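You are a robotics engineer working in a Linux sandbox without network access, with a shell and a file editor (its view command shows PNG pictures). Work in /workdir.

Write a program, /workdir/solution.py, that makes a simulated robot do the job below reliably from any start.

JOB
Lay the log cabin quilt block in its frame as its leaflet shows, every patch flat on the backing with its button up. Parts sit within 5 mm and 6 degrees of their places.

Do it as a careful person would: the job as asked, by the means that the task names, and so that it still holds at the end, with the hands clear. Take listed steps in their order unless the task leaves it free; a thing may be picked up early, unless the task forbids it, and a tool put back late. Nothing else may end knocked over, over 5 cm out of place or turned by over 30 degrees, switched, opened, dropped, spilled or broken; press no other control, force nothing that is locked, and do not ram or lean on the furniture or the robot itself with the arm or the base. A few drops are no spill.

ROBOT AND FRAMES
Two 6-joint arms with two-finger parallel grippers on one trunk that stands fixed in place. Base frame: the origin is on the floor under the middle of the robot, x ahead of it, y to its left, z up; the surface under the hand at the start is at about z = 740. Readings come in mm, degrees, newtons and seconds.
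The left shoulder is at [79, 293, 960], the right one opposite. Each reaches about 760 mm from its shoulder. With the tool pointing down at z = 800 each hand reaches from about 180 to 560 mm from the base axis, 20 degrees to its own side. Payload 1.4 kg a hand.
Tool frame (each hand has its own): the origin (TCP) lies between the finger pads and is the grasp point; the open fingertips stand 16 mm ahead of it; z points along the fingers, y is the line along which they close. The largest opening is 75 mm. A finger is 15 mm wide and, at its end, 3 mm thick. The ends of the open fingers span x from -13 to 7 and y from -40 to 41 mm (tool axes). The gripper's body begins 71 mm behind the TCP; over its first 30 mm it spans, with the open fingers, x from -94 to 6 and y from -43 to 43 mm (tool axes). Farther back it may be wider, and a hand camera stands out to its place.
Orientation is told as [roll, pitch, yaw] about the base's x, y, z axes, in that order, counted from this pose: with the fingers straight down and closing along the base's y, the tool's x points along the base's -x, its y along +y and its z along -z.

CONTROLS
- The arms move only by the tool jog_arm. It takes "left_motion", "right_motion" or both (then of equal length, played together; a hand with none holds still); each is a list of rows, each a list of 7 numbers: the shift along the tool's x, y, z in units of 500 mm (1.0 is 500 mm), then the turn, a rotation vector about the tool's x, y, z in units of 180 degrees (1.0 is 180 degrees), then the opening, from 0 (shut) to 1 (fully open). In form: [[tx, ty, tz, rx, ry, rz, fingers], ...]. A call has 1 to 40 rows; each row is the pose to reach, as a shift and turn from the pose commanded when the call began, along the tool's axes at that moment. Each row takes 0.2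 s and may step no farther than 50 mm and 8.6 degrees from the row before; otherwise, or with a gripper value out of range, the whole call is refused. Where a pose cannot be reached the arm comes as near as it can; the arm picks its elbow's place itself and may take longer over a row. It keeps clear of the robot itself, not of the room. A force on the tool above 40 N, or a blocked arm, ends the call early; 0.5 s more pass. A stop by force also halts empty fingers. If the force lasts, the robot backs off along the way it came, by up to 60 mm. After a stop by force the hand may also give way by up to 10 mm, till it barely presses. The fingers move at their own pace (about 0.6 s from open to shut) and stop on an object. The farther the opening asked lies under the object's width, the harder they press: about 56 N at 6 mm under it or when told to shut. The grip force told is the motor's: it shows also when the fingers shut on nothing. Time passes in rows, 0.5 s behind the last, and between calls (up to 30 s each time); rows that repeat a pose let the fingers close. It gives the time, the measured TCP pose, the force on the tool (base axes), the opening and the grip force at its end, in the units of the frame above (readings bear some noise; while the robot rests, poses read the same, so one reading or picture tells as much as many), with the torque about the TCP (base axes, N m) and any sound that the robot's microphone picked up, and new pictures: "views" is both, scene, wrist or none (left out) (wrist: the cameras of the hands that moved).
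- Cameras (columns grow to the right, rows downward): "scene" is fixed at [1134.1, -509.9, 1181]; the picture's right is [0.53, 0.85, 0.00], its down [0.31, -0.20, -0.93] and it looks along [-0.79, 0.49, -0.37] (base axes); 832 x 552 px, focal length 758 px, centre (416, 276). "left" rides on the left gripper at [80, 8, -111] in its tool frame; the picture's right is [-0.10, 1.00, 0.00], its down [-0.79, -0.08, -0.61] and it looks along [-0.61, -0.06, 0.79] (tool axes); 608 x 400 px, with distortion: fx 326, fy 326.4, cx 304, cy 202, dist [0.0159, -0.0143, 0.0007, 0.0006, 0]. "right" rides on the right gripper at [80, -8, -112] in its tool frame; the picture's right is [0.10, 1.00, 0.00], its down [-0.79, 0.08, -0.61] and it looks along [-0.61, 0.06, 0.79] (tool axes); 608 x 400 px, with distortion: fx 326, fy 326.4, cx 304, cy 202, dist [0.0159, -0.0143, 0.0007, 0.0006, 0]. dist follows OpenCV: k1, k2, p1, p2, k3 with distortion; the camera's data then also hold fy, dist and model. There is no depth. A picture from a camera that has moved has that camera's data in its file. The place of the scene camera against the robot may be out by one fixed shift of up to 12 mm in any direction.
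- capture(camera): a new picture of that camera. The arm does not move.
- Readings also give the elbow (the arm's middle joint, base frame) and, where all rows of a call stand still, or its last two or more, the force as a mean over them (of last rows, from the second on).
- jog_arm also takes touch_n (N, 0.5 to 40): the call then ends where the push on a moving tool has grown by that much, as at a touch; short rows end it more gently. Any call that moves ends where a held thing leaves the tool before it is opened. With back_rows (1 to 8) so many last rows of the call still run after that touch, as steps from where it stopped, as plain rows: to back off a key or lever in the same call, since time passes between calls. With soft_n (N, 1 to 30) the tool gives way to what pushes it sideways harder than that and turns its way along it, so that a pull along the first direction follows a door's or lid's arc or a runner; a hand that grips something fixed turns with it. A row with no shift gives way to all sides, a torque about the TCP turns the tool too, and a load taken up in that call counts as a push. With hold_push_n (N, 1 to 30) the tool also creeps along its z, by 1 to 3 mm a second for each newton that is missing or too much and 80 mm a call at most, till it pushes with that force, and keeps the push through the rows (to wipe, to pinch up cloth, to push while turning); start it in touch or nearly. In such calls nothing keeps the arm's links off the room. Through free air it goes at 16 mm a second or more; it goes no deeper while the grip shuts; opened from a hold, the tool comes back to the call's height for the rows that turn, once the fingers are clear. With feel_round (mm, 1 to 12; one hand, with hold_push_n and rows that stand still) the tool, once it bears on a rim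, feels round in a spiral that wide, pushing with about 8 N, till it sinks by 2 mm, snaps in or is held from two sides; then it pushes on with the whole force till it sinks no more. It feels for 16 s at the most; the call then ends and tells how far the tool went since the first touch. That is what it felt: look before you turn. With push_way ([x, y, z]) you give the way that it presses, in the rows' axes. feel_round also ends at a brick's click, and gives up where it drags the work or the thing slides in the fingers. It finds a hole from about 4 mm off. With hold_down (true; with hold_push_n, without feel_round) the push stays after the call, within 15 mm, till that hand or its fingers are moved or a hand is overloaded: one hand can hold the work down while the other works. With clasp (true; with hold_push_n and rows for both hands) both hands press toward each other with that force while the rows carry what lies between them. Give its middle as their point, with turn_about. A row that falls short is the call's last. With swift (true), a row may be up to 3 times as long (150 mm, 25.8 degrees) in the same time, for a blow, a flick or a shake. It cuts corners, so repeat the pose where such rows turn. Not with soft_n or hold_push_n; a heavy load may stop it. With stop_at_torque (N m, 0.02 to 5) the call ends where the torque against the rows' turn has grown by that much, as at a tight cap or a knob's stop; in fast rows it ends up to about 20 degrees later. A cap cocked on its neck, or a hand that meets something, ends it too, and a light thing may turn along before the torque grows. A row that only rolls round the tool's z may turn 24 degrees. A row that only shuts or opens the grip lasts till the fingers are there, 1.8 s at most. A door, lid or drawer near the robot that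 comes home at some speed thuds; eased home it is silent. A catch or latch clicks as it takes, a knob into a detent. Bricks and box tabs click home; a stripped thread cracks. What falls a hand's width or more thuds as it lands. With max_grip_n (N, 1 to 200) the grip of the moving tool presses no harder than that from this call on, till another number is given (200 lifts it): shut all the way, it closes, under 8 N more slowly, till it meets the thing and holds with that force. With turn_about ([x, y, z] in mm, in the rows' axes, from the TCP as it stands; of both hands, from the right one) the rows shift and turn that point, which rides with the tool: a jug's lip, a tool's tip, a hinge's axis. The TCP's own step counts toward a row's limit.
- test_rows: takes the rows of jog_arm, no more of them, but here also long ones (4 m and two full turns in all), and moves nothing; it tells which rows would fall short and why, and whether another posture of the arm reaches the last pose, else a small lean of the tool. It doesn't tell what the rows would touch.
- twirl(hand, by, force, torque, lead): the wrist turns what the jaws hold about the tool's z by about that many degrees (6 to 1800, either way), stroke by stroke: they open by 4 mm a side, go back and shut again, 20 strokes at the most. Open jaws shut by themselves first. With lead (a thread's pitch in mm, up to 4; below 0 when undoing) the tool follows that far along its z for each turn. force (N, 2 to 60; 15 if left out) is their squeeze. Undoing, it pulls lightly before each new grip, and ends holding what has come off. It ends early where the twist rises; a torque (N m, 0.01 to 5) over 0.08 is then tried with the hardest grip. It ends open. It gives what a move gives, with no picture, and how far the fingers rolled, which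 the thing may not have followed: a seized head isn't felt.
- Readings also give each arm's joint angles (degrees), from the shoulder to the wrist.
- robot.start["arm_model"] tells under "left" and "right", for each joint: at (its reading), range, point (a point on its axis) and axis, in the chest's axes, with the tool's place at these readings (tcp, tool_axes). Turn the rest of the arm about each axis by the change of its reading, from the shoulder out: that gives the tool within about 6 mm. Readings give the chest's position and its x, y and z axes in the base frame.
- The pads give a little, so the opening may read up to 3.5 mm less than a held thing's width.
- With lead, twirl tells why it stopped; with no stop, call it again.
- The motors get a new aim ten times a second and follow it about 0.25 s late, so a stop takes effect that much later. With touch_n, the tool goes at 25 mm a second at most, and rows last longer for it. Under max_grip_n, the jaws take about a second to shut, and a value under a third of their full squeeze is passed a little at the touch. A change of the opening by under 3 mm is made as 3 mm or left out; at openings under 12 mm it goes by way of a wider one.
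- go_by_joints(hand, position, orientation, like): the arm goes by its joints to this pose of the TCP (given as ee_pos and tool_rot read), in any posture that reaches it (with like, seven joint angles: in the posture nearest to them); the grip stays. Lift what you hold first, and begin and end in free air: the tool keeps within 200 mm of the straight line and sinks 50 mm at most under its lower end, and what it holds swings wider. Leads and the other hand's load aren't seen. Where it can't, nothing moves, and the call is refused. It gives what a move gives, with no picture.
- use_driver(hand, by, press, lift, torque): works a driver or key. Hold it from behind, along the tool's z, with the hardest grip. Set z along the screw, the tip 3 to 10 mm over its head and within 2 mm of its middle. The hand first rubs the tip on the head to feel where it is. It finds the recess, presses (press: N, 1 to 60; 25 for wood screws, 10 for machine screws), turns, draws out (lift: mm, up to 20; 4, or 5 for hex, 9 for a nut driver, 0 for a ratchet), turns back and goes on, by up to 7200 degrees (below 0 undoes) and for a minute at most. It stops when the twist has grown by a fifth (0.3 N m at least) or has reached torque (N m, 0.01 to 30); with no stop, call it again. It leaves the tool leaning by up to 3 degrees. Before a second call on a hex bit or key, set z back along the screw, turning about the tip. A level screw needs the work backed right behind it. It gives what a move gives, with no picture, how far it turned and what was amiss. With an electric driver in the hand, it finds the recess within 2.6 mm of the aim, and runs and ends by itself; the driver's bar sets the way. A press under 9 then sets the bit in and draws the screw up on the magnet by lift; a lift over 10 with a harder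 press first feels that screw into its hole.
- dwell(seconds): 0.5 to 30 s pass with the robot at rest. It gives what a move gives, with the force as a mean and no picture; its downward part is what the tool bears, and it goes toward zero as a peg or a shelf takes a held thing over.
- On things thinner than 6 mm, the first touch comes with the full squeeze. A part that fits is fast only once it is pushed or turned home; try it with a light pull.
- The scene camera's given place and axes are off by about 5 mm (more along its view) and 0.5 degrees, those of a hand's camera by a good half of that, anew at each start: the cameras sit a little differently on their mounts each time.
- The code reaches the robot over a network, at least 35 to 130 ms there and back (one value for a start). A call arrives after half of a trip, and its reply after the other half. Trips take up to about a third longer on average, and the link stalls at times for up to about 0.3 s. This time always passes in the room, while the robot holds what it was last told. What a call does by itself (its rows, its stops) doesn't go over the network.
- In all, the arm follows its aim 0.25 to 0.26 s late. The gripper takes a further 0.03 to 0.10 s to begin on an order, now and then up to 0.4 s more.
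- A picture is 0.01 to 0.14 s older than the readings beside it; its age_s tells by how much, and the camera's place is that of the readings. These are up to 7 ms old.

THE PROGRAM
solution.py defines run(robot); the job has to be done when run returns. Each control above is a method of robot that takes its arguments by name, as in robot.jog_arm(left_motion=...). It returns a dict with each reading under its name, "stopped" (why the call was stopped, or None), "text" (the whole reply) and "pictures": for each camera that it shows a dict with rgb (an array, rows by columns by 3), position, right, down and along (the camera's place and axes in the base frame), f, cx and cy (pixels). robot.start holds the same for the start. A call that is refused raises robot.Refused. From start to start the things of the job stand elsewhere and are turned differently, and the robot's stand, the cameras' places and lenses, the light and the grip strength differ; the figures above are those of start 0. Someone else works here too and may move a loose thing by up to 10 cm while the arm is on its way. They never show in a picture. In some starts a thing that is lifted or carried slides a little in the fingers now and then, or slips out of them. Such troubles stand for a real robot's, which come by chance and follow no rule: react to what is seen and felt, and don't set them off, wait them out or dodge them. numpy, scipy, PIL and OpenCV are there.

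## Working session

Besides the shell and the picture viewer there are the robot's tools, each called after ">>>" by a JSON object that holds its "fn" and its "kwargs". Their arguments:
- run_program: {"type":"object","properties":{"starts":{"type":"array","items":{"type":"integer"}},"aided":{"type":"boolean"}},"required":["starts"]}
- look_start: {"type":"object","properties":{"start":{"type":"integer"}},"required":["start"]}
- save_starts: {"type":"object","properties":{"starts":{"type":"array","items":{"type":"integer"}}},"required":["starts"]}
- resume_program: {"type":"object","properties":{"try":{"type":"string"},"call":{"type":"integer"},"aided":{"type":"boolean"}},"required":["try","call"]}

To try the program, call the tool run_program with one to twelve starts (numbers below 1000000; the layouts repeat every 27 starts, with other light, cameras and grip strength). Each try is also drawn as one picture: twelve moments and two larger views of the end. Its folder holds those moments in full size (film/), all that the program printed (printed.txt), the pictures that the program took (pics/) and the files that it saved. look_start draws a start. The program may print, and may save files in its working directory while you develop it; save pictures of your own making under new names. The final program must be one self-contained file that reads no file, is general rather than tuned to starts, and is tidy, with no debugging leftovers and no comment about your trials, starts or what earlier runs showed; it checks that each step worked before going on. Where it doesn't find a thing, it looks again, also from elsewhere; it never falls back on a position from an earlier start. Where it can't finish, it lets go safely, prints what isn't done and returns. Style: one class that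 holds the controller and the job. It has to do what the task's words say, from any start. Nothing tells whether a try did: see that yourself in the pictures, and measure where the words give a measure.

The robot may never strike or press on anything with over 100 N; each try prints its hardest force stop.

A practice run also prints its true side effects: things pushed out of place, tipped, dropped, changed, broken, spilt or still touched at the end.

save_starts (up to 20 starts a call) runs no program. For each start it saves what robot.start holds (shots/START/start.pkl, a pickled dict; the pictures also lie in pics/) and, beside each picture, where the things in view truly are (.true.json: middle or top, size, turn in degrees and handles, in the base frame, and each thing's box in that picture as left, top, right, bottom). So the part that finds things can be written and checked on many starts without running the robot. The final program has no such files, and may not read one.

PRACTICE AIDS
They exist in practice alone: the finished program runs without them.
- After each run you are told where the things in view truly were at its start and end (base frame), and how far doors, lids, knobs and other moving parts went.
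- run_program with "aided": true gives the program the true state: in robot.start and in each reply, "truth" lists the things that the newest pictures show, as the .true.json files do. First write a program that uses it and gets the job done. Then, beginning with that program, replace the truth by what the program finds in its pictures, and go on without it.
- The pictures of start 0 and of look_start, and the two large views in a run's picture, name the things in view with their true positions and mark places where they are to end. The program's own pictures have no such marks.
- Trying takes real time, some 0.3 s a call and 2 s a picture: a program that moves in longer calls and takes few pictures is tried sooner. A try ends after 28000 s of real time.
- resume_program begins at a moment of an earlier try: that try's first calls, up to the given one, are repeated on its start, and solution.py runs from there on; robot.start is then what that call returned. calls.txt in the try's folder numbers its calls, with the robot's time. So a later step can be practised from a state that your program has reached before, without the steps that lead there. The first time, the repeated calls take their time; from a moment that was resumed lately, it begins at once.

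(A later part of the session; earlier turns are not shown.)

```bash
cd /workdir && cat dev/part2.py
```

```text
    # ---- Keeping the map

    @staticmethod
    def uncertainty(view, sighting):
        """How far in mm a thing may seem to have moved since the sighting, a (hand, reading) pair."""
        if sighting is None or sighting[0] is not view.hand:
            return 30.0
        distance, angle = gap(sighting[1], view.reading)
        return min(30.0, 3 + 0.08 * distance + 0.15 * angle)

    @staticmethod
    def overlooks(view, pose, distance, slant):
        """Whether the camera is this near to the pose and sees it at no flatter a slant."""
        eye = view.camera[:3, 3] - pose[:3, 3]
        return norm(eye) < distance and norm(eye[:2]) < slant * eye[2]

    def in_view(self, view, patch, pose, free, slant):
        return (self.overlooks(view, pose, 330, slant)
                and self.sample(view, carry(pose, lattice(patch.half, WIDTH / 2, 5)), free)[1].mean() > 0.3)

    def track_load(self, view):
        """Measure how the carried patch sits in the fingers; it may have slid down in them."""
        hand, patch = view.hand, view.hand.load
        held, fits = view.camera @ inv(hand.mount) @ hand.grip, []
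        spread = (2, 2, 2, 4, 4, 4) if patch.length > PITCH else (2, 2, 0.5, 0.5, 0.5, 1.5)
        for reach, drop in ((0, 0), (4, 0), (6, 4), (8, 8)):
            guess = self.match_patch(view, patch, held @ planar(z=-drop), view.free, reach, 5)[1] if reach else held
            item = self.make_item(patch, guess, view.free, spread=spread)
            self.fit(view, [item], (3, 2, 1.5, 1, 1))
            fits.append((item.score - 0.012 * gap(held, item.pose)[0], item))
            if item.score > 0.75:
                break
        score, item = max(fits, key=lambda fit: fit[0])
        if score > 0.55:
            hand.grip = hand.mount @ item.in_camera
        return score > 0.55

    def in_frame(self):
        return [patch for patch in self.patches if patch.in_frame is not None]

    def track_frame(self, view, free, wanted):
        """The frame's pose in this view, if it shows, and its rim, if enough of that shows to be measured."""
        def measure(pose):
            beside = free & self.without(view, [(patch, pose @ patch.in_frame) for patch in self.in_frame()], 2.5)
            return self.confirm(view, self.make_item(self.frame, pose, beside))

        frame, rough, rim = self.frame, None, None
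        if frame.pose is not None and self.overlooks(view, frame.pose, 400, 5 if wanted else 1.6):
            score, pose = self.match_block(view, free, max(8, int(self.uncertainty(view, frame.seen))))
            rough, rim = (pose, measure(pose)) if score > 0.7 else (None, None)
        if wanted and rough is None:
            guesses = self.frame_guesses(self.overhead(view, TABLE + BACKING))
            if frame.pose is not None:
                turns = [90 * round((heading(frame.pose) - heading(guess)) / 90) for guess in guesses]
                guesses = [guess @ planar(yaw=turn) for guess, turn in zip(guesses, turns)] + [frame.pose]
            rim = self.best_of(map(measure, guesses))
        return rim.pose if rim else rough, rim

    def frame_from(self, anchors):
        """The frame's pose as the patches that lie in it give it."""
        inside, outside = (np.concatenate([self.footprint(item.thing, pose(item)) for item in anchors]) @ (1, 1j)
                           for pose in (lambda item: item.thing.in_frame, lambda item: item.pose))
        turn = np.angle(np.vdot(inside - inside.mean(), outside - outside.mean()))
        place = outside.mean() - inside.mean() * np.exp(1j * turn)
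        return planar(place.real, place.imag, TABLE + BACKING, np.degrees(turn))

    def track_patch(self, view, patch, guess, free, reach, alone):
        score, pose = self.match_patch(view, patch, guess, free, int(reach), 2, alone)
        item = self.make_item(patch, pose, free, alone)
        item.prior = level(pose, patch.pose[2, 3])
        return self.confirm(view, item) if score > 0.3 else None

    def follow_patch(self, view, patch, free, block, sought):
        """The patch, if it lies flat where the map has it; block is the frame's pose in this view."""
        reach = self.uncertainty(view, patch.seen)
        if patch.pose is None or not self.lies_flat(patch, patch.pose):
            return None
        if patch.in_frame is not None:
            slant = 2.2 if patch.length > PITCH else SQUARE_SLANT
            shows = block is not None and self.in_view(view, patch, block @ patch.in_frame, free, slant)
            return self.track_patch(view, patch, block @ patch.in_frame, free, 7, False) if shows else None
        if not self.in_view(view, patch, patch.pose, free, 5 if sought else 1.4):
            return None
        items = [self.track_patch(view, patch, patch.pose, free, reach, True)] if reach < 9 else []
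        for height in (0, 5, -5, 10) if sought else (0,) * (not any(items)):
            items.append(self.search_patch(view, patch, free, [raised(patch.pose, height)], max(int(reach), 12)))
            if any(item and item.score > 0.88 for item in items):
                break
        return self.best_of(items)

    def guess_places(self, view, patch):
        view.ground = view.ground or self.overhead(view, TABLE + THICK / 2)
        return [self.laid_flat(guess) for guess in self.patch_guesses(view.ground, patch)]

    def fit_flat(self, view, items, rims):
        """Correct the hand's error by the rims and by those patches that agree on one level; gives the latter."""
        def rise(item):
            outline = carry(inv(item.in_camera) @ item.freed.in_camera, corners(item.thing.half, WIDTH / 2))
            caution = 1.5 if item.alone or item.thing.length > PITCH else 2.5 / max(item.share, 0.1)
            return outline[:, 2].max() / (4.5 + caution * norm(self.vagueness(view, item)[:, 2]))

        for item in items:
            item.freed = self.make_item(item.thing, item.pose, item.free, item.alone, ASKEW)
            self.fit(view, [item.freed], (2, 1.5, 1, 1))
        while items or rims:
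            change, doubt = self.fit(view, items + rims, (1.5, 1, 1))
            highest = max(items, key=rise, default=None)
            if highest is None or rise(highest) < 1:
                view.hand.error, view.hand.doubt = view.hand.error + change, doubt
                self.develop(view)
                break
            items = [item for item in items if item is not highest]
        return items

    def observe(self, view, wanted=()):
        """Bring the map up to date from a view, searching all of it for the wanted things; gives the things seen."""
        hand, frame = view.hand, self.frame
        drift = (self.uncertainty(view, hand.looked) - 2) / 28
        hand.doubt = hand.doubt + np.diag(np.array([3.5, 0.8, 0.8]) ** 2) * drift
        hand.looked = (hand, view.reading)
        self.develop(view)
        seen, free, items = [], view.free, []
        if hand.load:
            seen += [hand.load] if self.track_load(view) else []
            free = self.without(view, [(hand.load, view.camera @ inv(hand.mount) @ hand.grip)])
        block, rim = self.track_frame(view, free, any(thing is frame or thing.in_frame is not None for thing in wanted))
        for patch in self.patches:
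            if patch is not hand.load:
                item = self.follow_patch(view, patch, free, block, patch in wanted)
                if patch in wanted and not item:
                    item = self.search_patch(view, patch, free, self.guess_places(view, patch))
                items += [item] if item else []
        anchors = [item for item in items if item.thing.in_frame is not None and item.thing.length > PITCH
                   and block is not None and gap(item.pose, block @ item.thing.in_frame)[0] < 15]
        # Under a carried patch little of the rim shows, and the strips already laid are the better guide.
        rims = [rim] if rim and not (hand.load and anchors) else []
        items = self.fit_flat(view, items, rims)
        if block is not None:
            pose = rim.pose if rims else self.frame_from(anchors) if anchors else block
            self.record(frame, level(pose, TABLE + BACKING), hand.looked)
        for item in items:
            self.record_patch(view, item.thing, level(item.pose, item.prior[2, 3]))
        seen += [item.thing for item in items] + [frame] * bool(rims or (hand.load and anchors))
        if len(wanted) == 1 and wanted[0] is not frame and wanted[0] not in seen:
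            patch = wanted[0]
            known = [] if patch.pose is None else [self.laid_flat(patch.pose)]
            item = self.search_askew(view, patch, free, known + self.guess_places(view, patch))
            if item:
                self.record_patch(view, patch, self.at_rest(view, patch, item.pose))
                seen.append(patch)
        return seen

    def at_rest(self, view, patch, pose):
        """A freely fitted pose, moved along the line of sight to lie flat unless the patch is clearly askew."""
        eye, flat = view.camera[:3, 3], self.laid_flat(pose)
        flat[:3, 3] = eye + (pose[:3, 3] - eye) * (flat[2, 3] - eye[2]) / (pose[2, 3] - eye[2])
        return flat if self.lies_flat(patch, pose) else pose

    def laid_flat(self, pose):
        return level(pose, self.floor_under(pose) + THICK)

    def lies_flat(self, patch, pose):
        return carry(pose, corners(patch.half, WIDTH / 2))[:, 2].max() < self.floor_under(pose) + THICK + 5

    def floor_under(self, pose):
        """The height of what a patch at this place lies on."""
        inside = self.frame.pose is not None and abs((inv(self.frame.pose) @ pose)[:2, 3]).max() < RIM_IN
        return TABLE + BACKING * inside

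    def record_patch(self, view, patch, pose):
        """Note a patch's measured pose. A laid square seen at a flat slant can only bear the map out, not better it."""
        if patch.length == PITCH and self.is_laid(patch) and not self.overlooks(view, pose, 330, SQUARE_SLANT):
            pose = patch.pose if self.lies_flat(patch, pose) and gap(patch.pose, pose)[0] < 8 else pose
        self.record(patch, pose, view.hand.looked)

    def record(self, thing, pose, sighting):
        """Note a thing's pose. Patches in the frame go with it; a print seen turned round is turned in the record."""
        if thing is self.frame:
            for patch in self.in_frame():
                patch.pose = pose @ patch.in_frame
        else:
            if thing.pose is not None:
                turn = thing.period * round((heading(thing.pose) - heading(pose)) / thing.period)
                pose, thing.print = pose @ planar(yaw=turn), np.ascontiguousarray(np.rot90(thing.print, turn // 90))
            thing.in_frame = inv(self.frame.pose) @ pose if self.floor_under(pose) > TABLE else None
        thing.pose, thing.seen = pose, sighting
        self.paint(self.bare, self.footprint(thing, margin=22), 1)

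    def map_table(self, view):
        """Add the bare table that this view shows to the map."""
        rows, columns = np.indices(MAP_SHAPE)
        points = np.dstack([MAP_CORNER + np.dstack([columns, rows]) * MAP_CELL, np.full(MAP_SHAPE, TABLE)])
        image, seen = self.sample(view, points)
        plain = (norm(chroma(image), axis=2) < 0.09) & (image[..., 1] > 0.35) & (seen > 0)
        plain &= (norm(points - view.camera[:3, 3], axis=2) < 520) & (points[..., 0] > TABLE_EDGE)
        self.bare |= cv2.morphologyEx(np.uint8(plain), cv2.MORPH_OPEN, np.ones((3, 3), np.uint8))

    def footprint(self, thing, pose=None, margin=0.0):
        outline = corners(thing.half + margin, thing.half_width + margin)
        return carry(thing.pose if pose is None else pose, outline)[:, :2]

    @staticmethod
    def paint(image, outline, value):
        cells = np.int32(np.round((outline - MAP_CORNER) / MAP_CELL))
        return cv2.fillConvexPoly(image, cv2.convexHull(cells), value)

    @staticmethod
    def overlap(outline, other):
        hulls = [cv2.convexHull(np.float32(points)) for points in (outline, other)]
        return cv2.intersectConvexConvex(*hulls)[0] > 0

    def open_table(self):
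        """The map of where things may be put or drawn, were the patches and the frame not there."""
        table = cv2.morphologyEx(self.bare, cv2.MORPH_CLOSE, np.ones((5, 5), np.uint8))
        table = cv2.erode(table, np.ones((9, 9), np.uint8))
        if self.leaflet is not None:
            foot = carry(self.leaflet @ planar(y=LEAFLET_DEPTH / 2), corners(LEAFLET_HALF + 25, LEAFLET_DEPTH / 2 + 25))
            self.paint(table, foot[:, :2], 0)
        return table

    # ---- Moving

    @staticmethod
    def posture(hand, poses):
        """For each tool pose, the elbow's place and how far, roughly in mm, the nearest joint is from its end."""
        side, down = poses[..., :3, 0], poses[..., :3, 2]
        wrist = poses[..., :3, :3] @ WRIST + poses[..., :3, 3] - hand.base
        radius = norm(wrist[..., :2], axis=-1)
        out, up = wrist * (1, 1, 0) / radius[..., None], np.array([0, 0, 1.0])
        pitch = np.arctan2((down * out).sum(-1), down[..., 2]) % (2 * np.pi)
        far, high = radius - 20 - WRIST_LINK * np.sin(pitch), wrist[..., 2] - WRIST_LINK * np.cos(pitch)
        span = np.hypot(far, high)
        bend = np.arccos(np.clip((span ** 2 - UPPER_ARM ** 2 - FOREARM ** 2) / (2 * UPPER_ARM * FOREARM), -1, 1))
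        lift = np.arctan2(far, high) - np.arctan2(FOREARM * np.sin(bend), UPPER_ARM + FOREARM * np.cos(bend))
        unrolled = np.cos(pitch)[..., None] * out - np.sin(pitch)[..., None] * up
        roll = np.arctan2((np.cross(unrolled, side) * down).sum(-1), (unrolled * side).sum(-1))
        elbow = hand.base + 20 * out + UPPER_ARM * (np.sin(lift)[..., None] * out + np.cos(lift)[..., None] * up)
        limits = [513 - span, radius - 90, 3 * (158 - np.degrees(bend)), 2 * (117 - abs(np.degrees(roll))),
                  4 * (87.5 - abs(np.degrees(pitch - lift - bend) - 13.8))]
        return elbow, np.min(limits, 0)

    def leaflet_distance(self, points):
        """How far these points are from the wedge that the leaflet's board and foot enclose."""
        x, y, z = np.moveaxis(carry(inv(self.leaflet), points), -1, 0)
        face = z * np.cos(np.radians(LEAFLET_SLOPE)) - y * np.sin(np.radians(LEAFLET_SLOPE))
        section = np.max([face, y - LEAFLET_DEPTH, z - LEAFLET_HEIGHT, 0 * x], 0)
        return np.hypot(section, np.maximum(abs(x) - LEAFLET_HALF, 0))

    def slack(self, hand, poses):
        """How far, roughly in mm, each tool pose is from a joint's end and from touching the leaflet or the trunk."""
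        (elbow, joints), balls = self.posture(hand, poses), HAND_BALLS
        if hand.load:
            ends = carry(hand.grip, [(sign * (hand.load.half - 12), 0, -6) for sign in (-1, 1)])
            balls = np.vstack([balls, np.column_stack([ends, (16, 16)])])
        middles = np.einsum("...ij,nj->...ni", poses[..., :3, :3], balls[:, :3]) + poses[..., None, :3, 3]
        x, y, z = np.moveaxis(middles - hand.base, -1, 0)
        plate = np.hypot(np.maximum(x - PLATE_FRONT, 0), np.maximum(abs(z + PLATE_DROP) - PLATE_HALF, 0))
        shoulder = norm([x, y, np.minimum(z + 60, 0)], axis=0) - SHOULDER
        limits = [joints, (np.minimum(plate, shoulder) - balls[:, 3]).min(-1) + self.daring / 2]
        for pose in hand.refused:
            limits.append(norm((poses - pose)[..., :3, :] * (50, 50, 50, 1), axis=(-2, -1)) - 15)
        if self.leaflet is not None:
            wrist = middles[..., 9:10, :]
            forearm = wrist + (elbow[..., None, :] - wrist) * [[0.25], [0.5], [0.75], [1]]
            gaps = self.leaflet_distance(np.concatenate([middles, forearm], -2)) - np.r_[balls[:, 3], 42, 42, 42, 50]
            limits.append(gaps.min(-1) - 15 + self.daring)
        return np.min(limits, 0)

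    def room(self, hand, poses):
        """The slack for true tool poses."""
        return self.slack(hand, self.corrected(hand, poses, -1))

    @staticmethod
    def line(hand, start, end, stride=28.0):
        """Tool poses from start (left out) to end, a row apart, turning the way that the wrist can."""
        angles = []
        for pose in (start, end):
            roll, pitch, yaw = roll_pitch_yaw(pose)
            bearing = np.degrees(np.arctan2(pose[1, 3] - hand.base[1], pose[0, 3] - hand.base[0]))
            angles.append(np.array([roll, pitch, bearing + wrap(yaw - bearing)]))
        shift, turn = end[:3, 3] - start[:3, 3], angles[1] - angles[0]
        count = int(max(norm(shift) / stride, norm(turn) / min(6.0, stride / 2))) + 1
        shares = np.arange(1, count + 1)[:, None] / count
        turns = Rotation.from_euler("xyz", angles[0] + shares * turn, degrees=True).as_matrix()
        return rigid(turns * (-1, 1, -1), start[:3, 3] + shares * shift)

    def jog(self, hand, poses, opening=None, **options):
        """Command these poses, one a row; raises if the arm is stopped or falls short."""
        hand.asked = hand.asked if opening is None else opening
        poses, reply = list(poses), None
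        while poses:
            rows, lag = [], gap(hand.command, hand.reading)[0]
            for pose in poses[:40]:
                step = untwist(inv(hand.command) @ pose)
                if rows and norm(step[3:]) > 120:
                    break
                rows.append(np.r_[step[:3] / 500, step[3:] / 180, min(hand.asked / FULL_OPENING, 1.0)].tolist())
            reply = self.robot.jog_arm(**{hand.name + "_motion": rows}, **options)
            hand.command, poses = poses[len(rows) - 1], poses[len(rows):]
            self.read(hand, reply)
            if reply["stopped"] or "out of reach" in reply["text"]:
                aim, hand.command, hand.adrift = hand.command, hand.reading, True
                self.check_grip(hand)
                hand.refused.append(aim)
                raise RuntimeError(f"the {hand.name} arm fell short ({reply['stopped'] or 'out of reach'})")
            if gap(hand.command, hand.reading)[0] > max(28, lag + 2):
                raise RuntimeError(f"the {hand.name} arm is held back")
        return reply

    @staticmethod
    def check_grip(hand):
        if hand.load and hand.opening < 8:
            raise RuntimeError(f"the {hand.load.name} slipped from the fingers")

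    def set_fingers(self, hand, opening):
        self.jog(hand, [hand.command] * 4, opening)

    def snapshot(self, hand):
        return self.make_view(self.jog(hand, [hand.command], views="wrist")["pictures"][hand.name], hand)

    def look(self, hand, *wanted):
        """Take a picture and update the map; tells whether all the wanted things were seen."""
        seen = self.observe(self.snapshot(hand), [thing for thing in wanted if thing is not hand.load])
        return all(thing in seen for thing in wanted)

    def travel(self, hand, goal, opening=None):
        """Take the hand to a pose in free air, up first and round the leaflet where need be."""
        for other in self.hands:
            if other is not hand and not other.parked:
                self.park(other)
        self.route(hand, self.corrected(hand, goal, -1), opening)

    def free_way(self, hand, first, last):
        """The straight legs of the shortest way between two poses that keeps clear of the leaflet and the trunk."""
        bearings = np.radians(np.array([-15, 15, 40, 65]) * -hand.side)
        tiers = [(CARRYING_HEIGHT + 10, 0)] + ([] if hand.load else [(930, 5), (1080, 35)])
        stops = [first, last, raised(first, last[2, 3] - first[2, 3])]
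        stops += [tool_poses((*hand.base[:2] + radius * np.array([np.cos(bearing), np.sin(bearing)]), z),
                             np.degrees(bearing), tilt)
                  for z, tilt in tiers for radius in (280, 380) for bearing in bearings]
        stops += [planar(x, -y * hand.side, z) @ end
                  for end in (first, last) for x, y in ((0, 80), (0, 160), (0, 240), (70, 240)) for z in (0, 60)]
        ends = np.array([first, last])
        tightest = self.slack(hand, ends) - 3

        def is_clear(leg):
            needed = (tightest + 0.1 * norm(leg[:, None, :3, 3] - ends[:, :3, 3], axis=2)).min(1)
            return (self.slack(hand, leg) >= np.minimum(needed, 12)).all()

        queue, reached = [(0, 0, 0, [])], set()
        while queue:
            cost, index, _, legs = heappop(queue)
            if index in reached or (legs and not is_clear(legs[-1])):
                continue
            if index == 1:
                return legs
            reached.add(index)
            for other in set(range(len(stops))) - reached:
                leg = self.line(hand, stops[index], stops[other])
                heappush(queue, (cost + len(leg) + 2 + 4 * (other != 1), other, index, legs + [leg]))
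        hand.refused.append(last)
        raise RuntimeError(f"there is no free way for the {hand.name} hand")

    def route(self, hand, goal, opening=None):
        """Go up to carrying height, across by a free way and down to the goal, which is given as it will read."""
        first, last = (raised(pose, max(0, CARRYING_HEIGHT - self.corrected(hand, pose)[2, 3]))
                       for pose in (hand.command, goal))
        # A hand at its limit rises at a slant, toward its shoulder or away from the trunk.
        shifts = np.array([(0, 0, 0), -20 * self.arm_axes(hand, first)[:, 0], (20, 0, 0)])
        firsts = rigid(first[:3, :3], first[:3, 3] + shifts)
        first = firsts[np.minimum(self.slack(hand, firsts), 3).argmax()]
        legs = [self.line(hand, hand.command, first, 16), *self.free_way(hand, first, last),
                self.line(hand, last, goal, 16)]
        hand.parked = False
        self.jog(hand, [pose for leg in legs for pose in (*leg, leg[-1])], opening)
        if hand.adrift:
            self.anchor(hand)

    def anchor(self, hand):
        """Give the command afresh in base axes: rows are relative, and after a stop their origin is not known."""
        with suppress(self.robot.Refused):
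            reply = self.robot.go_by_joints(hand=hand.name, position=hand.command[:3, 3].tolist(),
                                            orientation=roll_pitch_yaw(hand.command).tolist(), like=hand.joints)
            self.read(hand, reply)
            hand.adrift = bool(reply["stopped"])

    def back_off(self, hand):
        """Rise straight up, as the hand may stand close by the leaflet, leaning no more than the wrist needs."""
        poses = np.array([raised(hand.command, 45) @ twist(np.r_[0, 0, 0, 0, -tilt, 0]) for tilt in (0, 10, 20, 30)])
        self.jog(hand, self.line(hand, hand.command, poses[np.minimum(self.slack(hand, poses), 12).argmax()], 16))

    def park(self, hand):
        """Put the hand high up at its own side, out of the other one's way."""
        self.route(hand, tool_poses(hand.base + (300, 40 * hand.side, 130), 8.0 * hand.side, 35.0))
        hand.parked = True

    def settle(self, hand, goal):
        """Bring the hand exactly to a nearby pose: a tremble that dies away frees the joints from their friction."""
        aim = self.corrected(hand, goal, -1)
        axes = np.column_stack([self.arm_axes(hand, aim), (0, 0, 1)])
        phases = np.arange(20)[:, None] * 2 * np.pi / 5 + (0, 1, -np.pi / 2)
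        tremble = np.cos(phases) * (2.5, 2.5, 5) * np.linspace(0.95, 0, 20)[:, None]
        self.jog(hand, [*self.line(hand, hand.command, aim, 10), *rigid(aim[:3, :3], aim[:3, 3] + tremble @ axes.T)])

    def lower(self, hand, goals, stride):
        """Lead the hand down through these poses, allowing for how it trails; it gives way to what it meets."""
        poses = [hand.command]
        for goal in goals:
            trail = self.arm_axes(hand, goal)[:, 0] * TRAIL_OUT + (0, 0, TRAIL_UP)
            poses += list(self.line(hand, poses[-1], planar(*-trail) @ self.corrected(hand, goal, -1), stride))
            poses.append(poses[-1])
        self.jog(hand, poses[1:])

    def strain(self, hand, poses, margin):
        """A cost for tool poses that grows as they near their limits, and is endless within the margin.

        After a failure it has a random part, so that the next attempt is made in another way.
        """
        slack = self.room(hand, poses)
        whim = self.chance.random(slack.shape) * self.failures / 2
        return np.where(slack > margin, np.exp(-np.maximum(slack, 0) / 25) + whim, np.inf)

    def view_from(self, hand, point, height, turn=0.0):
        """Take the camera to that height, with this point of the table in its clear field; tells whether it could."""
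        bearing = np.degrees(np.arctan2(point[1] - hand.base[1], point[0] - hand.base[0]))
        yaws, tilts = (grid.ravel() for grid in np.meshgrid(np.arange(-120, 121, 10), np.arange(-25, 41, 5)))
        poses = tool_poses(np.zeros(3), bearing + yaws, tilts)
        rays = poses[:, :3, :3] @ (-0.47, 0, 0.88)
        cameras = (*point[:2], TABLE) + rays * height / rays[:, 2:]
        poses[:, :3, 3] = cameras - poses[:, :3, :3] @ hand.mount[:3, 3]
        costs = self.strain(hand, poses, 12) + ((tilts + 15) / 30) ** 2 + ((yaws - turn) / 70) ** 2
        # From over the plate, the table's near edge is hidden.
        costs += (np.maximum(hand.base[0] + PLATE_FRONT + 20 - cameras[:, 0], 0) / 25) ** 2
        costs[poses[:, 2, 3] < CARRYING_HEIGHT] = np.inf
        if np.isfinite(costs.min()):
            with suppress(RuntimeError):
                self.travel(hand, poses[costs.argmin()], FULL_OPENING)
                return True
        return False
```

```bash
cd /workdir && cat dev/part3.py
```

```text
    # ---- Looking for things

    def scene_view(self):
        return self.make_view(self.robot.capture(camera="scene")["pictures"]["scene"])

    def find_leaflet(self, views):
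        """Note where the leaflet stands, if one of these views shows it; gives the pose of its face."""
        score, face = max(map(self.search_leaflet, views), key=lambda result: result[0])
        self.leaflet = level(face, face[2, 3]) @ planar(*-BOARD_MIDDLE) if score > 0.33 else None
        return face

    def nearest_hand(self, point):
        return min(self.hands, key=lambda hand: norm(hand.base[:2] - point[:2]))

    def survey(self):
        """Find the leaflet, calibrate the hands and map the table, the frame and the patches."""
        pictures = self.robot.start["pictures"]
        first = {hand.name: self.make_view(pictures[hand.name], hand) for hand in self.hands}
        face = self.find_leaflet([self.make_view(pictures["scene"]), *first.values()])
        for hand in self.hands:
            self.back_off(hand)
        if self.leaflet is None:
            for hand in self.hands:
                self.park(hand)
            face = self.find_leaflet([self.scene_view(), *map(self.snapshot, self.hands)])
        self.leaflet_home = self.leaflet
        if self.leaflet_covers_work():
            self.lift_leaflet(face)
        for hand in self.hands:
            views = self.look_round(hand, 0)
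            self.calibrate(hand, [first[hand.name]] + views)
            self.take_stock(views)
        for thing in self.things():
            if thing.pose is None:
                self.find(thing)

    def look_round(self, hand, turn):
        """Views of this hand's part of the table, with the camera turned by about so much."""
        points = [point for point in SURVEY if self.nearest_hand(point) is hand]
        return [self.snapshot(hand) for point in points if self.view_from(hand, point, 270, turn)]

    def take_stock(self, views):
        for view in views:
            self.observe(view, [thing for thing in self.things() if thing.pose is None])
        for view in views:
            self.map_table(self.develop(view))

    def things(self):
        return [self.frame] + self.patches

    def find(self, thing):
        """Look for a thing where it was, then round about, then all over the table."""
        sweep = [(x, y) for x in (230, 370, 510, 650) for y in (-260, -90, 80, 250)]
        if thing.pose is None:
            spots = [(point, 230, turn) for turn in (40, -40) for point in sweep]
        else:
            place = thing.pose[:2, 3]
            spots = [(place, 250, 0), (place, 230, 60), (place, 230, -60)]
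            spots += [(point, 230, 0) for point in sorted(sweep, key=lambda point: norm(point - place))]
        for point, height, turn in spots:
            for hand in sorted(self.hands, key=lambda hand: norm(hand.base[:2] - point) + 150 * hand.parked):
                if self.view_from(hand, point, height, turn):
                    if self.look(hand, thing):
                        return
                    break
        raise LookupError(f"the {thing.name} is nowhere to be seen")

    # ---- Planning

    @staticmethod
    def grips(point, yaws, tilts):
        """Tool poses, in a thing's axes, whose fingertips hold an upright at this point and end level with it."""
        yaws, tilts = (grid.ravel() for grid in np.meshgrid(yaws, tilts))
        poses, lean = tool_poses(np.zeros(3), yaws, tilts), np.radians(tilts)
        pads = np.column_stack([np.clip(tilts / 10, -4, 4), 0 * lean - 1, 0 * lean + 11])
        poses[:, :3, 3] = point - np.einsum("nij,nj->ni", poses[:, :3, :3], pads)
        poses[:, 2, 3] = point[2] + 16 * np.cos(lean) + 7 * abs(np.sin(lean))
        return poses, yaws, tilts

    def reach_cost(self, hand, poses, margin):
        """The cost of coming down to these tool poses.

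        A hand that leans far may set its camera on something, and near the trunk the plate may cut off its sight.
        """
        *camera, radius = HAND_BALLS[-1]
        cameras, costs = poses[..., :3, :3] @ camera + poses[..., :3, 3], self.strain(hand, poses, margin)
        for thing in self.things():
            outside = abs(carry(inv(thing.pose), cameras)) - (thing.half, thing.half_width, THICK)
            costs = costs + 1.5 * (norm(np.maximum(outside, 0), axis=-1) < radius + 3)
        sight = 0.4 * poses[..., 0, 3] + 0.6 * (over(poses, HOVER) @ hand.mount)[..., 0, 3]
        costs = costs + 3 * (sight < hand.base[0] + PLATE_FRONT + 12)
        return costs + sum(self.strain(hand, over(poses, height), margin) for height in (18, HOVER)) / 2

    def button_grips(self, hand, patch, margin):
        """The ways for the hand to take the patch by its button: tool poses in its axes, their tilts and costs."""
        grips, yaws, tilts = self.grips(np.array([0, 0, 1.0]), np.arange(0, 360, 10), np.r_[-35:51:5, 52.5, 55])
        costs = self.reach_cost(hand, patch.pose @ grips, margin) + (tilts / 22) ** 2
        costs += 0.3 * np.cos(np.radians(yaws)) ** 2 * (patch.length > 60)
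        usable = np.isfinite(costs)
        return grips[usable], tilts[usable], costs[usable]

    def plan_lay(self, patch, margin):
        """The best (hand, grip, cell) to carry the patch straight into its cell, if there is any.

        Each hand finds the frame a little elsewhere, so one that is far from it needs reach to spare.
        """
        best = (np.inf, None)
        for hand in self.hands:
            spare = margin + 35 * (hand not in self.layers(self.frame.pose, 25))
            grips, tilts, costs = self.button_grips(hand, patch, margin)
            upright = (tilts >= -10) & (tilts <= 20)
            grips, costs = grips[upright], costs[upright] + 0.4 * hand.parked
            for flip in range(0, 360, patch.period) if len(grips) else ():
                cell = patch.cell @ planar(yaw=flip)
                poses = [self.frame.pose @ pose @ grips for pose in self.way_in(patch, cell)]
                total = costs + self.reach_cost(hand, poses[0], spare) + self.strain(hand, poses[-1], spare)
                if total.min() < best[0]:
                    best = (total.min(), (hand, grips[total.argmin()], cell))
        return best[1]

    def plan_aside(self, patch, place, keep_clear):
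        """A (hand, grip, pose) that puts the patch on free table, from where it can be laid in a frame at place."""
        free = self.paint(self.open_table(), keep_clear, 0)
        for other in self.things():
            if other is not patch:
                self.paint(free, self.footprint(other, margin=6), 0)
        layers, options = self.layers(place, 25) or self.hands, []
        for yaw in range(0, patch.period, 30):
            outline = self.footprint(patch, planar(yaw=yaw), 12 - self.daring / 4) / MAP_CELL
            kernel = cv2.fillConvexPoly(np.zeros((51, 51), np.uint8), np.int32(np.round(outline + 25)), 1)
            cells = np.argwhere(cv2.erode(free, kernel, borderValue=0)[::4, ::4])[:, ::-1] * 4
            for point in MAP_CORNER + cells * MAP_CELL:
                reach = min(abs(norm(point - hand.base[:2]) - 380) for hand in layers)
                options.append((norm(point - patch.pose[:2, 3]) / 300 + (reach / 110) ** 4, *point, yaw))
        choices = {hand.name: self.button_grips(hand, patch, 6 - self.daring / 6) for hand in self.hands}
        best, tried = (np.inf, None), 0
        for cost, x, y, yaw in sorted(options):
            if cost > best[0] or (tried > 60 and best[1]):
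                break
            for hand in self.hands:
                grips, _, costs = choices[hand.name]
                if not len(grips) or norm((x, y) - hand.base[:2]) > 660 or x < 240 - self.daring:
                    continue
                tried += 1
                for flip in range(0, 360, patch.period):
                    pose = planar(x, y, TABLE + THICK, yaw + flip)
                    total = cost + costs + 0.4 * hand.parked + self.reach_cost(hand, pose @ grips, 15)
                    if total.min() < best[0]:
                        best = (total.min(), (hand, grips[total.argmin()], pose))
        return best[1]

    def layers(self, place, spare=0.0):
        """The hands that can lay every patch in a frame at this pose."""
        if place[0, 3] < 330 - spare:
            return []
        if self.leaflet_home is not None:
            x, y = (inv(self.leaflet_home) @ place)[:2, 3]
            if np.hypot(max(abs(x) - LEAFLET_HALF, 0), max(-y, y - LEAFLET_DEPTH, 0)) < 160 - spare:
                return []
        return [hand for hand in self.hands if 300 - spare < norm(place[:2, 3] - hand.base[:2]) < 468 + spare]

    def plan_draw(self, place, margin):
        """The best (hand, grip) to draw the frame by its rim to this pose, if there is any."""
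        middle, best = (RIM_IN + RIM_OUT) / 2, (np.inf, None)
        holds = [planar(yaw=turn) @ planar(along, side * middle)
                 for turn in range(0, 360, 90) for side in (-1, 1) for along in (-58, -30, 0)]
        leaning, _, tilts = self.grips(np.array([0, 0, 3.0]), [0], np.arange(0, 51, 5))
        grips, tilts = np.concatenate([hold @ leaning for hold in holds]), np.tile(tilts, len(holds))
        for hand in self.hands:
            costs = self.reach_cost(hand, self.frame.pose @ grips, margin) + (tilts / 28) ** 4 + 0.4 * hand.parked
            costs = costs + self.reach_cost(hand, place @ grips, 15)
            for index in np.argsort(costs)[:8]:
                way = self.line(hand, self.frame.pose @ grips[index], place @ grips[index])
                if costs[index] < best[0] and self.slack(hand, way).min() > 0:
                    best = (costs[index], (hand, grips[index]))
        return best[1]

    def corridor(self, place, margin):
        return np.vstack([self.footprint(self.frame, pose, margin) for pose in (self.frame.pose, place)])

    def in_the_way(self, place, margin):
        """The loose patches that the frame would meet on its way to this pose."""
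        shift = place[:2, 3] - self.frame.pose[:2, 3]
        ahead = self.corridor(place, margin) + margin * shift / (norm(shift) + 1e-9)
        loose = [patch for patch in self.patches if patch.in_frame is None]
        return [patch for patch in loose if self.overlap(self.footprint(patch), ahead)]

    def plan_place(self):
        """Where to draw the frame so that it can be filled and few patches have to be moved first."""
        frame, options = self.frame.pose, []
        table = self.paint(self.open_table(), self.footprint(self.frame, margin=12), 1)
        handy = {(hand.name, patch.name): (abs(self.button_grips(hand, patch, 15)[1]) <= 25).any()
                 for hand in self.hands for patch in self.patches}
        for x, y, turn in np.mgrid[330:600:15, -330:331:15, -30:31:15].reshape(3, -1).T:
            place = planar(x, y, frame[2, 3], heading(frame) + turn)
            layers = self.layers(place)
            if not layers or (self.paint(0 * table, self.corridor(place, 0), 1) > table).any():
                continue
            blocking = [patch.name for patch in self.in_the_way(place, 12)]
            moves = sum(patch.name in blocking or not any(handy[hand.name, patch.name] for hand in layers)
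                        for patch in self.patches if patch.in_frame is None)
            reach = min(norm(place[:2, 3] - hand.base[:2]) for hand in layers)
            cost = moves + reach / 70 + gap(frame, place)[0] / 250 + abs(turn) / 40
            options.append((cost + self.chance.random() * max(self.failures - 1, 0), x, y, turn))
        for margin in (8, -10):
            for _, x, y, turn in sorted(options)[:150]:
                place = planar(x, y, frame[2, 3], heading(frame) + turn)
                if self.plan_draw(place, margin):
                    return place
        return None

    def dare(self, task, planner, *arguments):
        """A planner's answer, with less and less room kept from the leaflet and the trunk till there is one.

        Where there is none, the map may lack some free table, so it is looked at afresh for the next attempt.
        """
        for self.daring in (0.0, 10.0, 20.0, 28.0):
            plan = planner(*arguments)
            if plan is not None:
                return plan
        self.daring = 0.0
        for hand in self.hands:
            self.take_stock(self.look_round(hand, 45 * (-1) ** self.failures))
        raise RuntimeError(f"there is no way to {task}")

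    # ---- Handling

    def expect(self, hand, thing):
        """Look at a thing that ought to be under the hand; if it is not, find it and give up this step."""
        if not self.look(hand, thing):
            self.lost = thing
            raise RuntimeError(f"the {thing.name} was not where expected")

    def approach(self, hand, thing, grip, opening, depth):
        """Come down over a thing, guided by the camera, to this depth below the grip."""
        def above(height):
            return thing.pose @ raised(grip, height)

        self.travel(hand, over(above(0), HOVER), opening)
        self.expect(hand, thing)
        for _ in range(4):
            goal = above(18)
            if self.room(hand, above(0)) < -1:
                raise RuntimeError(f"the {thing.name} is out of this grip's reach")
            overhead = raised(goal, max(0, (self.true_pose(hand) - goal)[2, 3] - 12))
            self.lower(hand, [overhead, goal] if self.room(hand, overhead) > 8 + self.daring / 2 else [goal], 12)
            if not self.look(hand, thing) or gap(goal, above(18))[0] < 3:
                break
        self.lower(hand, [above(-depth)], 5)

    def shut_on(self, hand, thing):
        self.set_fingers(hand, 0.0)
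        if not 8 < hand.opening < 19:
            self.lost = thing
            raise RuntimeError(f"the fingers missed the {thing.name}")

    def pick(self, hand, patch, grip):
        """Rest the fingertips on the patch, take it by its button and lift it."""
        self.approach(hand, patch, grip, BUTTON_OPENING, 4)
        self.shut_on(hand, patch)
        tool = self.true_pose(hand)
        hand.load, hand.origin = patch, patch.pose
        hand.grip = inv(tool) @ raised(patch.pose, (tool - patch.pose @ grip)[2, 3])
        hand.grip[1, 3] += -1 - carry(hand.grip, (0, 0, 5))[1]
        patch.in_frame = None
        self.rise(hand)
        self.check_load(hand, False)

    def rise(self, hand):
        low, high = (over(hand.reading, height) for height in (18, HOVER + 4))
        self.jog(hand, [*self.line(hand, hand.command, low, 14), *self.line(hand, low, high, 14)])

    def check_load(self, hand, over_frame=True):
        """Look at the carried patch and the frame under it; raises if either is gone."""
        wanted = [self.frame] * over_frame
        seen = hand.opening < 8 or self.look(hand, *wanted) or self.look(hand, *wanted)
        self.check_grip(hand)
        if not seen:
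            self.lost = self.frame
            raise RuntimeError("the frame was not where expected")

    def relax(self, hand):
        """Stop pushing: command the pose that the hand has got to."""
        self.jog(hand, self.line(hand, hand.command, raised(hand.reading, -1), 5))

    def let_go(self, hand, opening=23.0):
        """Open the fingers with the hand at ease, and rise."""
        patch, hand.load = hand.load, None
        if patch:
            pose = self.true_pose(hand) @ hand.grip
            self.record(patch, self.laid_flat(pose), hand.looked)
        if gap(hand.command, hand.reading)[0] > 12 or not patch:
            self.relax(hand)
        self.set_fingers(hand, opening)
        self.rise(hand)

    def put_down(self, hand, pose):
        self.travel(hand, over(pose @ inv(hand.grip), HOVER))
        self.check_load(hand, False)
        self.lower(hand, [over(pose @ inv(hand.grip), height) for height in (18, -3)], 8)
        self.let_go(hand)

    def set_aside(self, patch, place, keep_clear):
        hand, grip, pose = self.dare(f"move the {patch.name} aside", self.plan_aside, patch, place, keep_clear)
        self.pick(hand, patch, grip)
        self.put_down(hand, pose)
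        self.expect(hand, patch)

    def bring_frame(self):
        """Clear a way for the frame and draw it within reach."""
        place = self.dare("draw the frame within reach", self.plan_place)
        for _ in self.patches:
            blocking = self.in_the_way(place, 10)
            if not blocking:
                break
            nearest = min(blocking, key=lambda patch: patch.pose[0, 3])
            self.set_aside(nearest, place, self.corridor(place, 22))
        hand, grip = self.dare("reach the frame's rim", lambda: self.plan_draw(place, 8) or self.plan_draw(place, -10))
        before = self.frame.pose
        self.approach(hand, self.frame, grip, 44.0, 0)
        self.shut_on(hand, self.frame)
        if gap(before, self.frame.pose)[0] > 35 and self.in_the_way(place, 0):
            raise RuntimeError("the frame is no longer where its way was cleared")
        goal = self.corrected(hand, place @ inv(self.frame.pose) @ self.true_pose(hand), -1)
        self.record(self.frame, place, None)
        self.jog(hand, self.line(hand, hand.command, goal, 12))
        self.let_go(hand, 44.0)
        self.lost = self.frame

    @staticmethod
    def inward(cell):
        """The way, in the frame's axes, from a cell to the patches that are laid before it."""
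        column, row = cell[:2, 3] / PITCH
        return -np.sign([column * (abs(column) > abs(row)), row * (abs(row) >= abs(column)), 0])

    @staticmethod
    def at_rim(cell):
        return abs(cell[:2, 3]).max() > 1.5 * PITCH

    def way_in(self, patch, cell, harder=0.0):
        """The poses, in the frame's axes, through which a patch goes into its cell: above, beside, against and in.

        It comes down a little outside and slides in against those laid before. One that goes next to the rim dips its
        inner edge, so that it pushes them together while its outer edge glides off the rim; harder adds mm to the push.
        """
        inward, at_rim = self.inward(cell), self.at_rim(cell)
        depths = [(carry(other.in_frame, corners(other.half, WIDTH / 2)) - cell[:3, 3]) @ inward
                  for other in self.patches if other.in_frame is not None and other is not patch]
        outside = np.clip(WIDTH / 2 - np.min(depths, initial=WIDTH / 2), 0, 8) + 4
        # An end that would meet the rim is kept off it; the next strip pushes it home.
        along = cell[:3, 3] - inward * (cell[:3, 3] @ inward) - (0, 0, THICK)
        foot = cell[:3, 3] - (0, 0, THICK) - 2.2 * np.sign(along) * (patch.length == 4 * PITCH)
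        dip = Rotation.from_rotvec(np.cross((0, 0, 1), inward) * 7 * at_rim, degrees=True).as_matrix()
        # The last two strips have the opposite rim behind what they push.
        push, height = (harder + (4.0 if inward.sum() > 0 else 1.2), RIM_TOP) if at_rim else (1.2, 6.0)
        stops = ((dip, -outside, THICK + 7), (dip, -outside, height), (dip, push, height), (np.eye(3), push, 0))
        return [rigid(turn @ cell[:3, :3], foot + inward * slide + (0, 0, up)) @ planar(z=THICK)
                for turn, slide, up in stops]

    def load_in_frame(self, hand):
        return inv(self.frame.pose) @ self.true_pose(hand) @ hand.grip

    def tool_for(self, hand, pose):
        """The tool pose that brings the carried patch to this pose in the frame's axes."""
        return self.frame.pose @ pose @ inv(hand.grip)

    def align(self, hand, pose):
        """Bring the carried patch to a pose in the frame's axes, guided by the camera."""
        for _ in range(4):
            goal = self.tool_for(hand, pose)
            self.settle(hand, goal)
            self.check_load(hand)
            distance, angle = gap(goal @ hand.grip, self.frame.pose @ pose)
            if distance < 3 and angle < 2:
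                break

    def press(self, hand, poses):
        """Lead the carried patch through these poses in the frame's axes; tells whether it then lies on the backing."""
        self.lower(hand, [self.tool_for(hand, pose) for pose in poses], 2.5)
        hand.doubt = hand.doubt + np.diag([4.0, 0, 0])
        self.check_load(hand)
        ends = carry(self.load_in_frame(hand), corners(hand.load.half, 0))
        return ends[:, 2].max() < THICK + 6.8

    def lay(self, hand, patch, grip, cell):
        """Carry a patch to its cell and work it in; it is let go only once it lies on the backing."""
        self.pick(hand, patch, grip)
        aim = cell
        for harder in (0.0, 2.0, 4.0):
            self.travel(hand, self.tool_for(hand, raised(self.way_in(patch, aim)[0], 24)))
            self.check_load(hand)
            self.align(hand, self.way_in(patch, aim)[0])
            _, beside, against, home = self.way_in(patch, aim, harder)
            home = raised(home, -PRESS)
            rocking = [planar(*self.inward(cell)) @ home @ twist(np.array([5, 0, 0, 0, 1.5, 0]) * sign)
                       for sign in (1, -1, 0)]
            self.lower(hand, [self.tool_for(hand, pose) for pose in (beside, against)], 2.5)
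            if self.at_rim(cell):
                self.settle(hand, self.tool_for(hand, against))
            if self.press(hand, [home]) or (self.at_rim(cell) and self.press(hand, rocking)):
                return self.let_go(hand)
            # The next attempt allows for how far along its length the strip came down off its aim.
            miss = (inv(home) @ self.load_in_frame(hand))[0, 3] * self.at_rim(cell)
            aim = cell @ planar(x=-np.clip(0.8 * miss, -4, 4))
            self.relax(hand)
        raise RuntimeError(f"the {patch.name} does not go into its place")

    def inspect(self):
        """Measure the patches in the frame against its rim, and look from elsewhere for any that does not show."""
        self.find(self.frame)
        for patch in [patch for patch in self.in_frame() if patch.seen is not self.frame.seen]:
            self.find(patch)

    # ---- Holding the leaflet

    def leaflet_covers_work(self):
        """Whether the leaflet stands between the arms, where it covers things and leaves no room to work."""
        return self.leaflet is not None and all(abs(carry(self.leaflet, BOARD_MIDDLE)[:2]) < (600, 120))

    def plan_lift(self, hand, face):
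        """Tool poses, a row apart, that lift the leaflet by its top edge and swing it out about the shoulder."""
        edge = face @ twist(np.r_[0, norm(BOARD_MIDDLE), 0, -90, 0, 0])
        grip = min(edge @ tool_poses((0, 0, -28), (0, 180), 20), key=lambda pose: pose[0, 0])
        outward = self.arm_axes(hand, grip)[:, 0]
        lifted = planar(*outward * 20) @ raised(grip, 70)
        swings = [twist_about(hand.base, (0, 0, 0, 0, 0, angle * hand.side)) for angle in range(2, 77, 2)]
        return np.array([grip, *self.line(hand, grip, lifted, 8), *(swings @ lifted)])

    def lift_leaflet(self, face):
        """Have one hand hold the leaflet out at its side, which leaves the work to the other."""
        for _ in range(3):
            hand, stand = self.nearest_hand(carry(face, (0, norm(BOARD_MIDDLE), 0))), self.leaflet
            way = self.plan_lift(hand, face)
            self.park(hand)
            self.travel(hand, planar(*face[:3, 1] * 85) @ way[0], FULL_OPENING)
            self.jog(hand, [*self.line(hand, hand.command, way[0], 8), way[0]])
            self.holder = (hand, way)
            self.set_fingers(hand, 0.0)
            self.jog(hand, way)
            face = self.find_leaflet([self.scene_view()])
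            if not self.leaflet_covers_work():
                self.leaflet = level(way[-1] @ inv(way[0]) @ stand, TABLE)
                self.hands = [other for other in self.hands if other is not hand]
                return
            self.holder = None
        raise RuntimeError("the leaflet cannot be lifted off the work")

    def return_leaflet(self):
        """Swing the leaflet back, if it is held, and stand it where it stood."""
        if self.holder:
            (hand, way), self.holder, self.leaflet = self.holder, None, self.leaflet_home
            reached = norm(way[:, :3, 3] - hand.command[:3, 3], axis=1).argmin()
            self.jog(hand, [*way[reached::-1], *self.line(hand, way[0], raised(way[0], -25), 4)])
            self.let_go(hand, FULL_OPENING)
            self.jog(hand, self.line(hand, hand.command, hand.command @ planar(z=-50), 12))
            self.park(hand)
            self.find_leaflet([self.scene_view()])
            if not self.leaflet_covers_work():
                raise RuntimeError("the leaflet does not stand in its place again")

    # ---- The job

    def is_laid(self, patch):
        """Whether the patch lies flat at its cell; what little it is off is taken up as the frame fills."""
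        if patch.in_frame is None or not self.lies_flat(patch, patch.pose):
            return False
        off = inv(patch.cell) @ patch.in_frame
        return abs(off[:2, 3]).max() < 9 and abs(wrap(heading(off), patch.period)) < 9

    def step(self):
        """Do the next thing that the block needs; tells whether it is finished."""
        self.daring = 0.0
        if self.lost:
            self.find(self.lost)
            self.lost = None
        if self.in_frame():
            self.inspect()
        done = next((index for index, patch in enumerate(self.patches) if not self.is_laid(patch)), None)
        if done is None:
            return True
        askew = [patch for patch in self.patches if not self.lies_flat(patch, patch.pose)]
        if not askew and not self.layers(self.frame.pose, 25):
            self.bring_frame()
            return False
        strays = askew or [patch for patch in self.patches[done + 1:] if patch.in_frame is not None]
        patch = max(askew, key=lambda patch: patch.pose[2, 3]) if askew else (strays or [self.patches[done]])[-1]
        caution = 8 * self.failures
        plan = not strays and (self.plan_lay(patch, caution + 10) or self.plan_lay(patch, caution + 3))
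        if plan:
            self.lay(plan[0], patch, *plan[1:])
        else:
            self.set_aside(patch, self.frame.pose, self.footprint(self.frame, margin=10))
        return False

    def recover(self):
        """After a step that failed: put back what a hand holds, and rise."""
        for hand in self.hands:
            if hand.load and hand.opening > 8:
                self.put_down(hand, hand.origin)
            elif hand.load or hand.reading[2, 3] < TABLE + THICK + 40:
                self.lost = hand.load or self.lost
                self.let_go(hand, BUTTON_OPENING)

    def fill_frame(self):
        """Take step after step, trying each one again till it has failed too often."""
        for _ in range(60):
            try:
                if self.failures:
                    self.recover()
                if self.step():
                    return
                self.failures = 0
            except (RuntimeError, self.robot.Refused) as trouble:
                self.failures += 1
                if self.failures > 7:
                    raise
                print(f"Trying again: {trouble}.")
        self.inspect()
        raise RuntimeError("the patches do not stay in their places")

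    def withdraw(self):
        """Put down whatever is still held and take both hands clear."""
        for action in [self.recover] * 3 + [partial(self.park, hand) for hand in self.hands] + [self.return_leaflet]:
            try:
                action()
            except (RuntimeError, self.robot.Refused) as trouble:
                print(f"Not done: {trouble}.")

    def do_job(self):
        """Lay the block, or say what is left undone; either way the hands end empty and clear."""
        try:
            self.survey()
            self.fill_frame()
            print("The block is laid.")
        except Exception as trouble:
            missing = ", ".join(patch.name for patch in self.patches if not self.is_laid(patch))
            print(f"Not done: {trouble}. Not in place when last seen: {missing or 'no patch'}.")
        self.withdraw()


def run(robot):
    QuiltLayer(robot).do_job()
```

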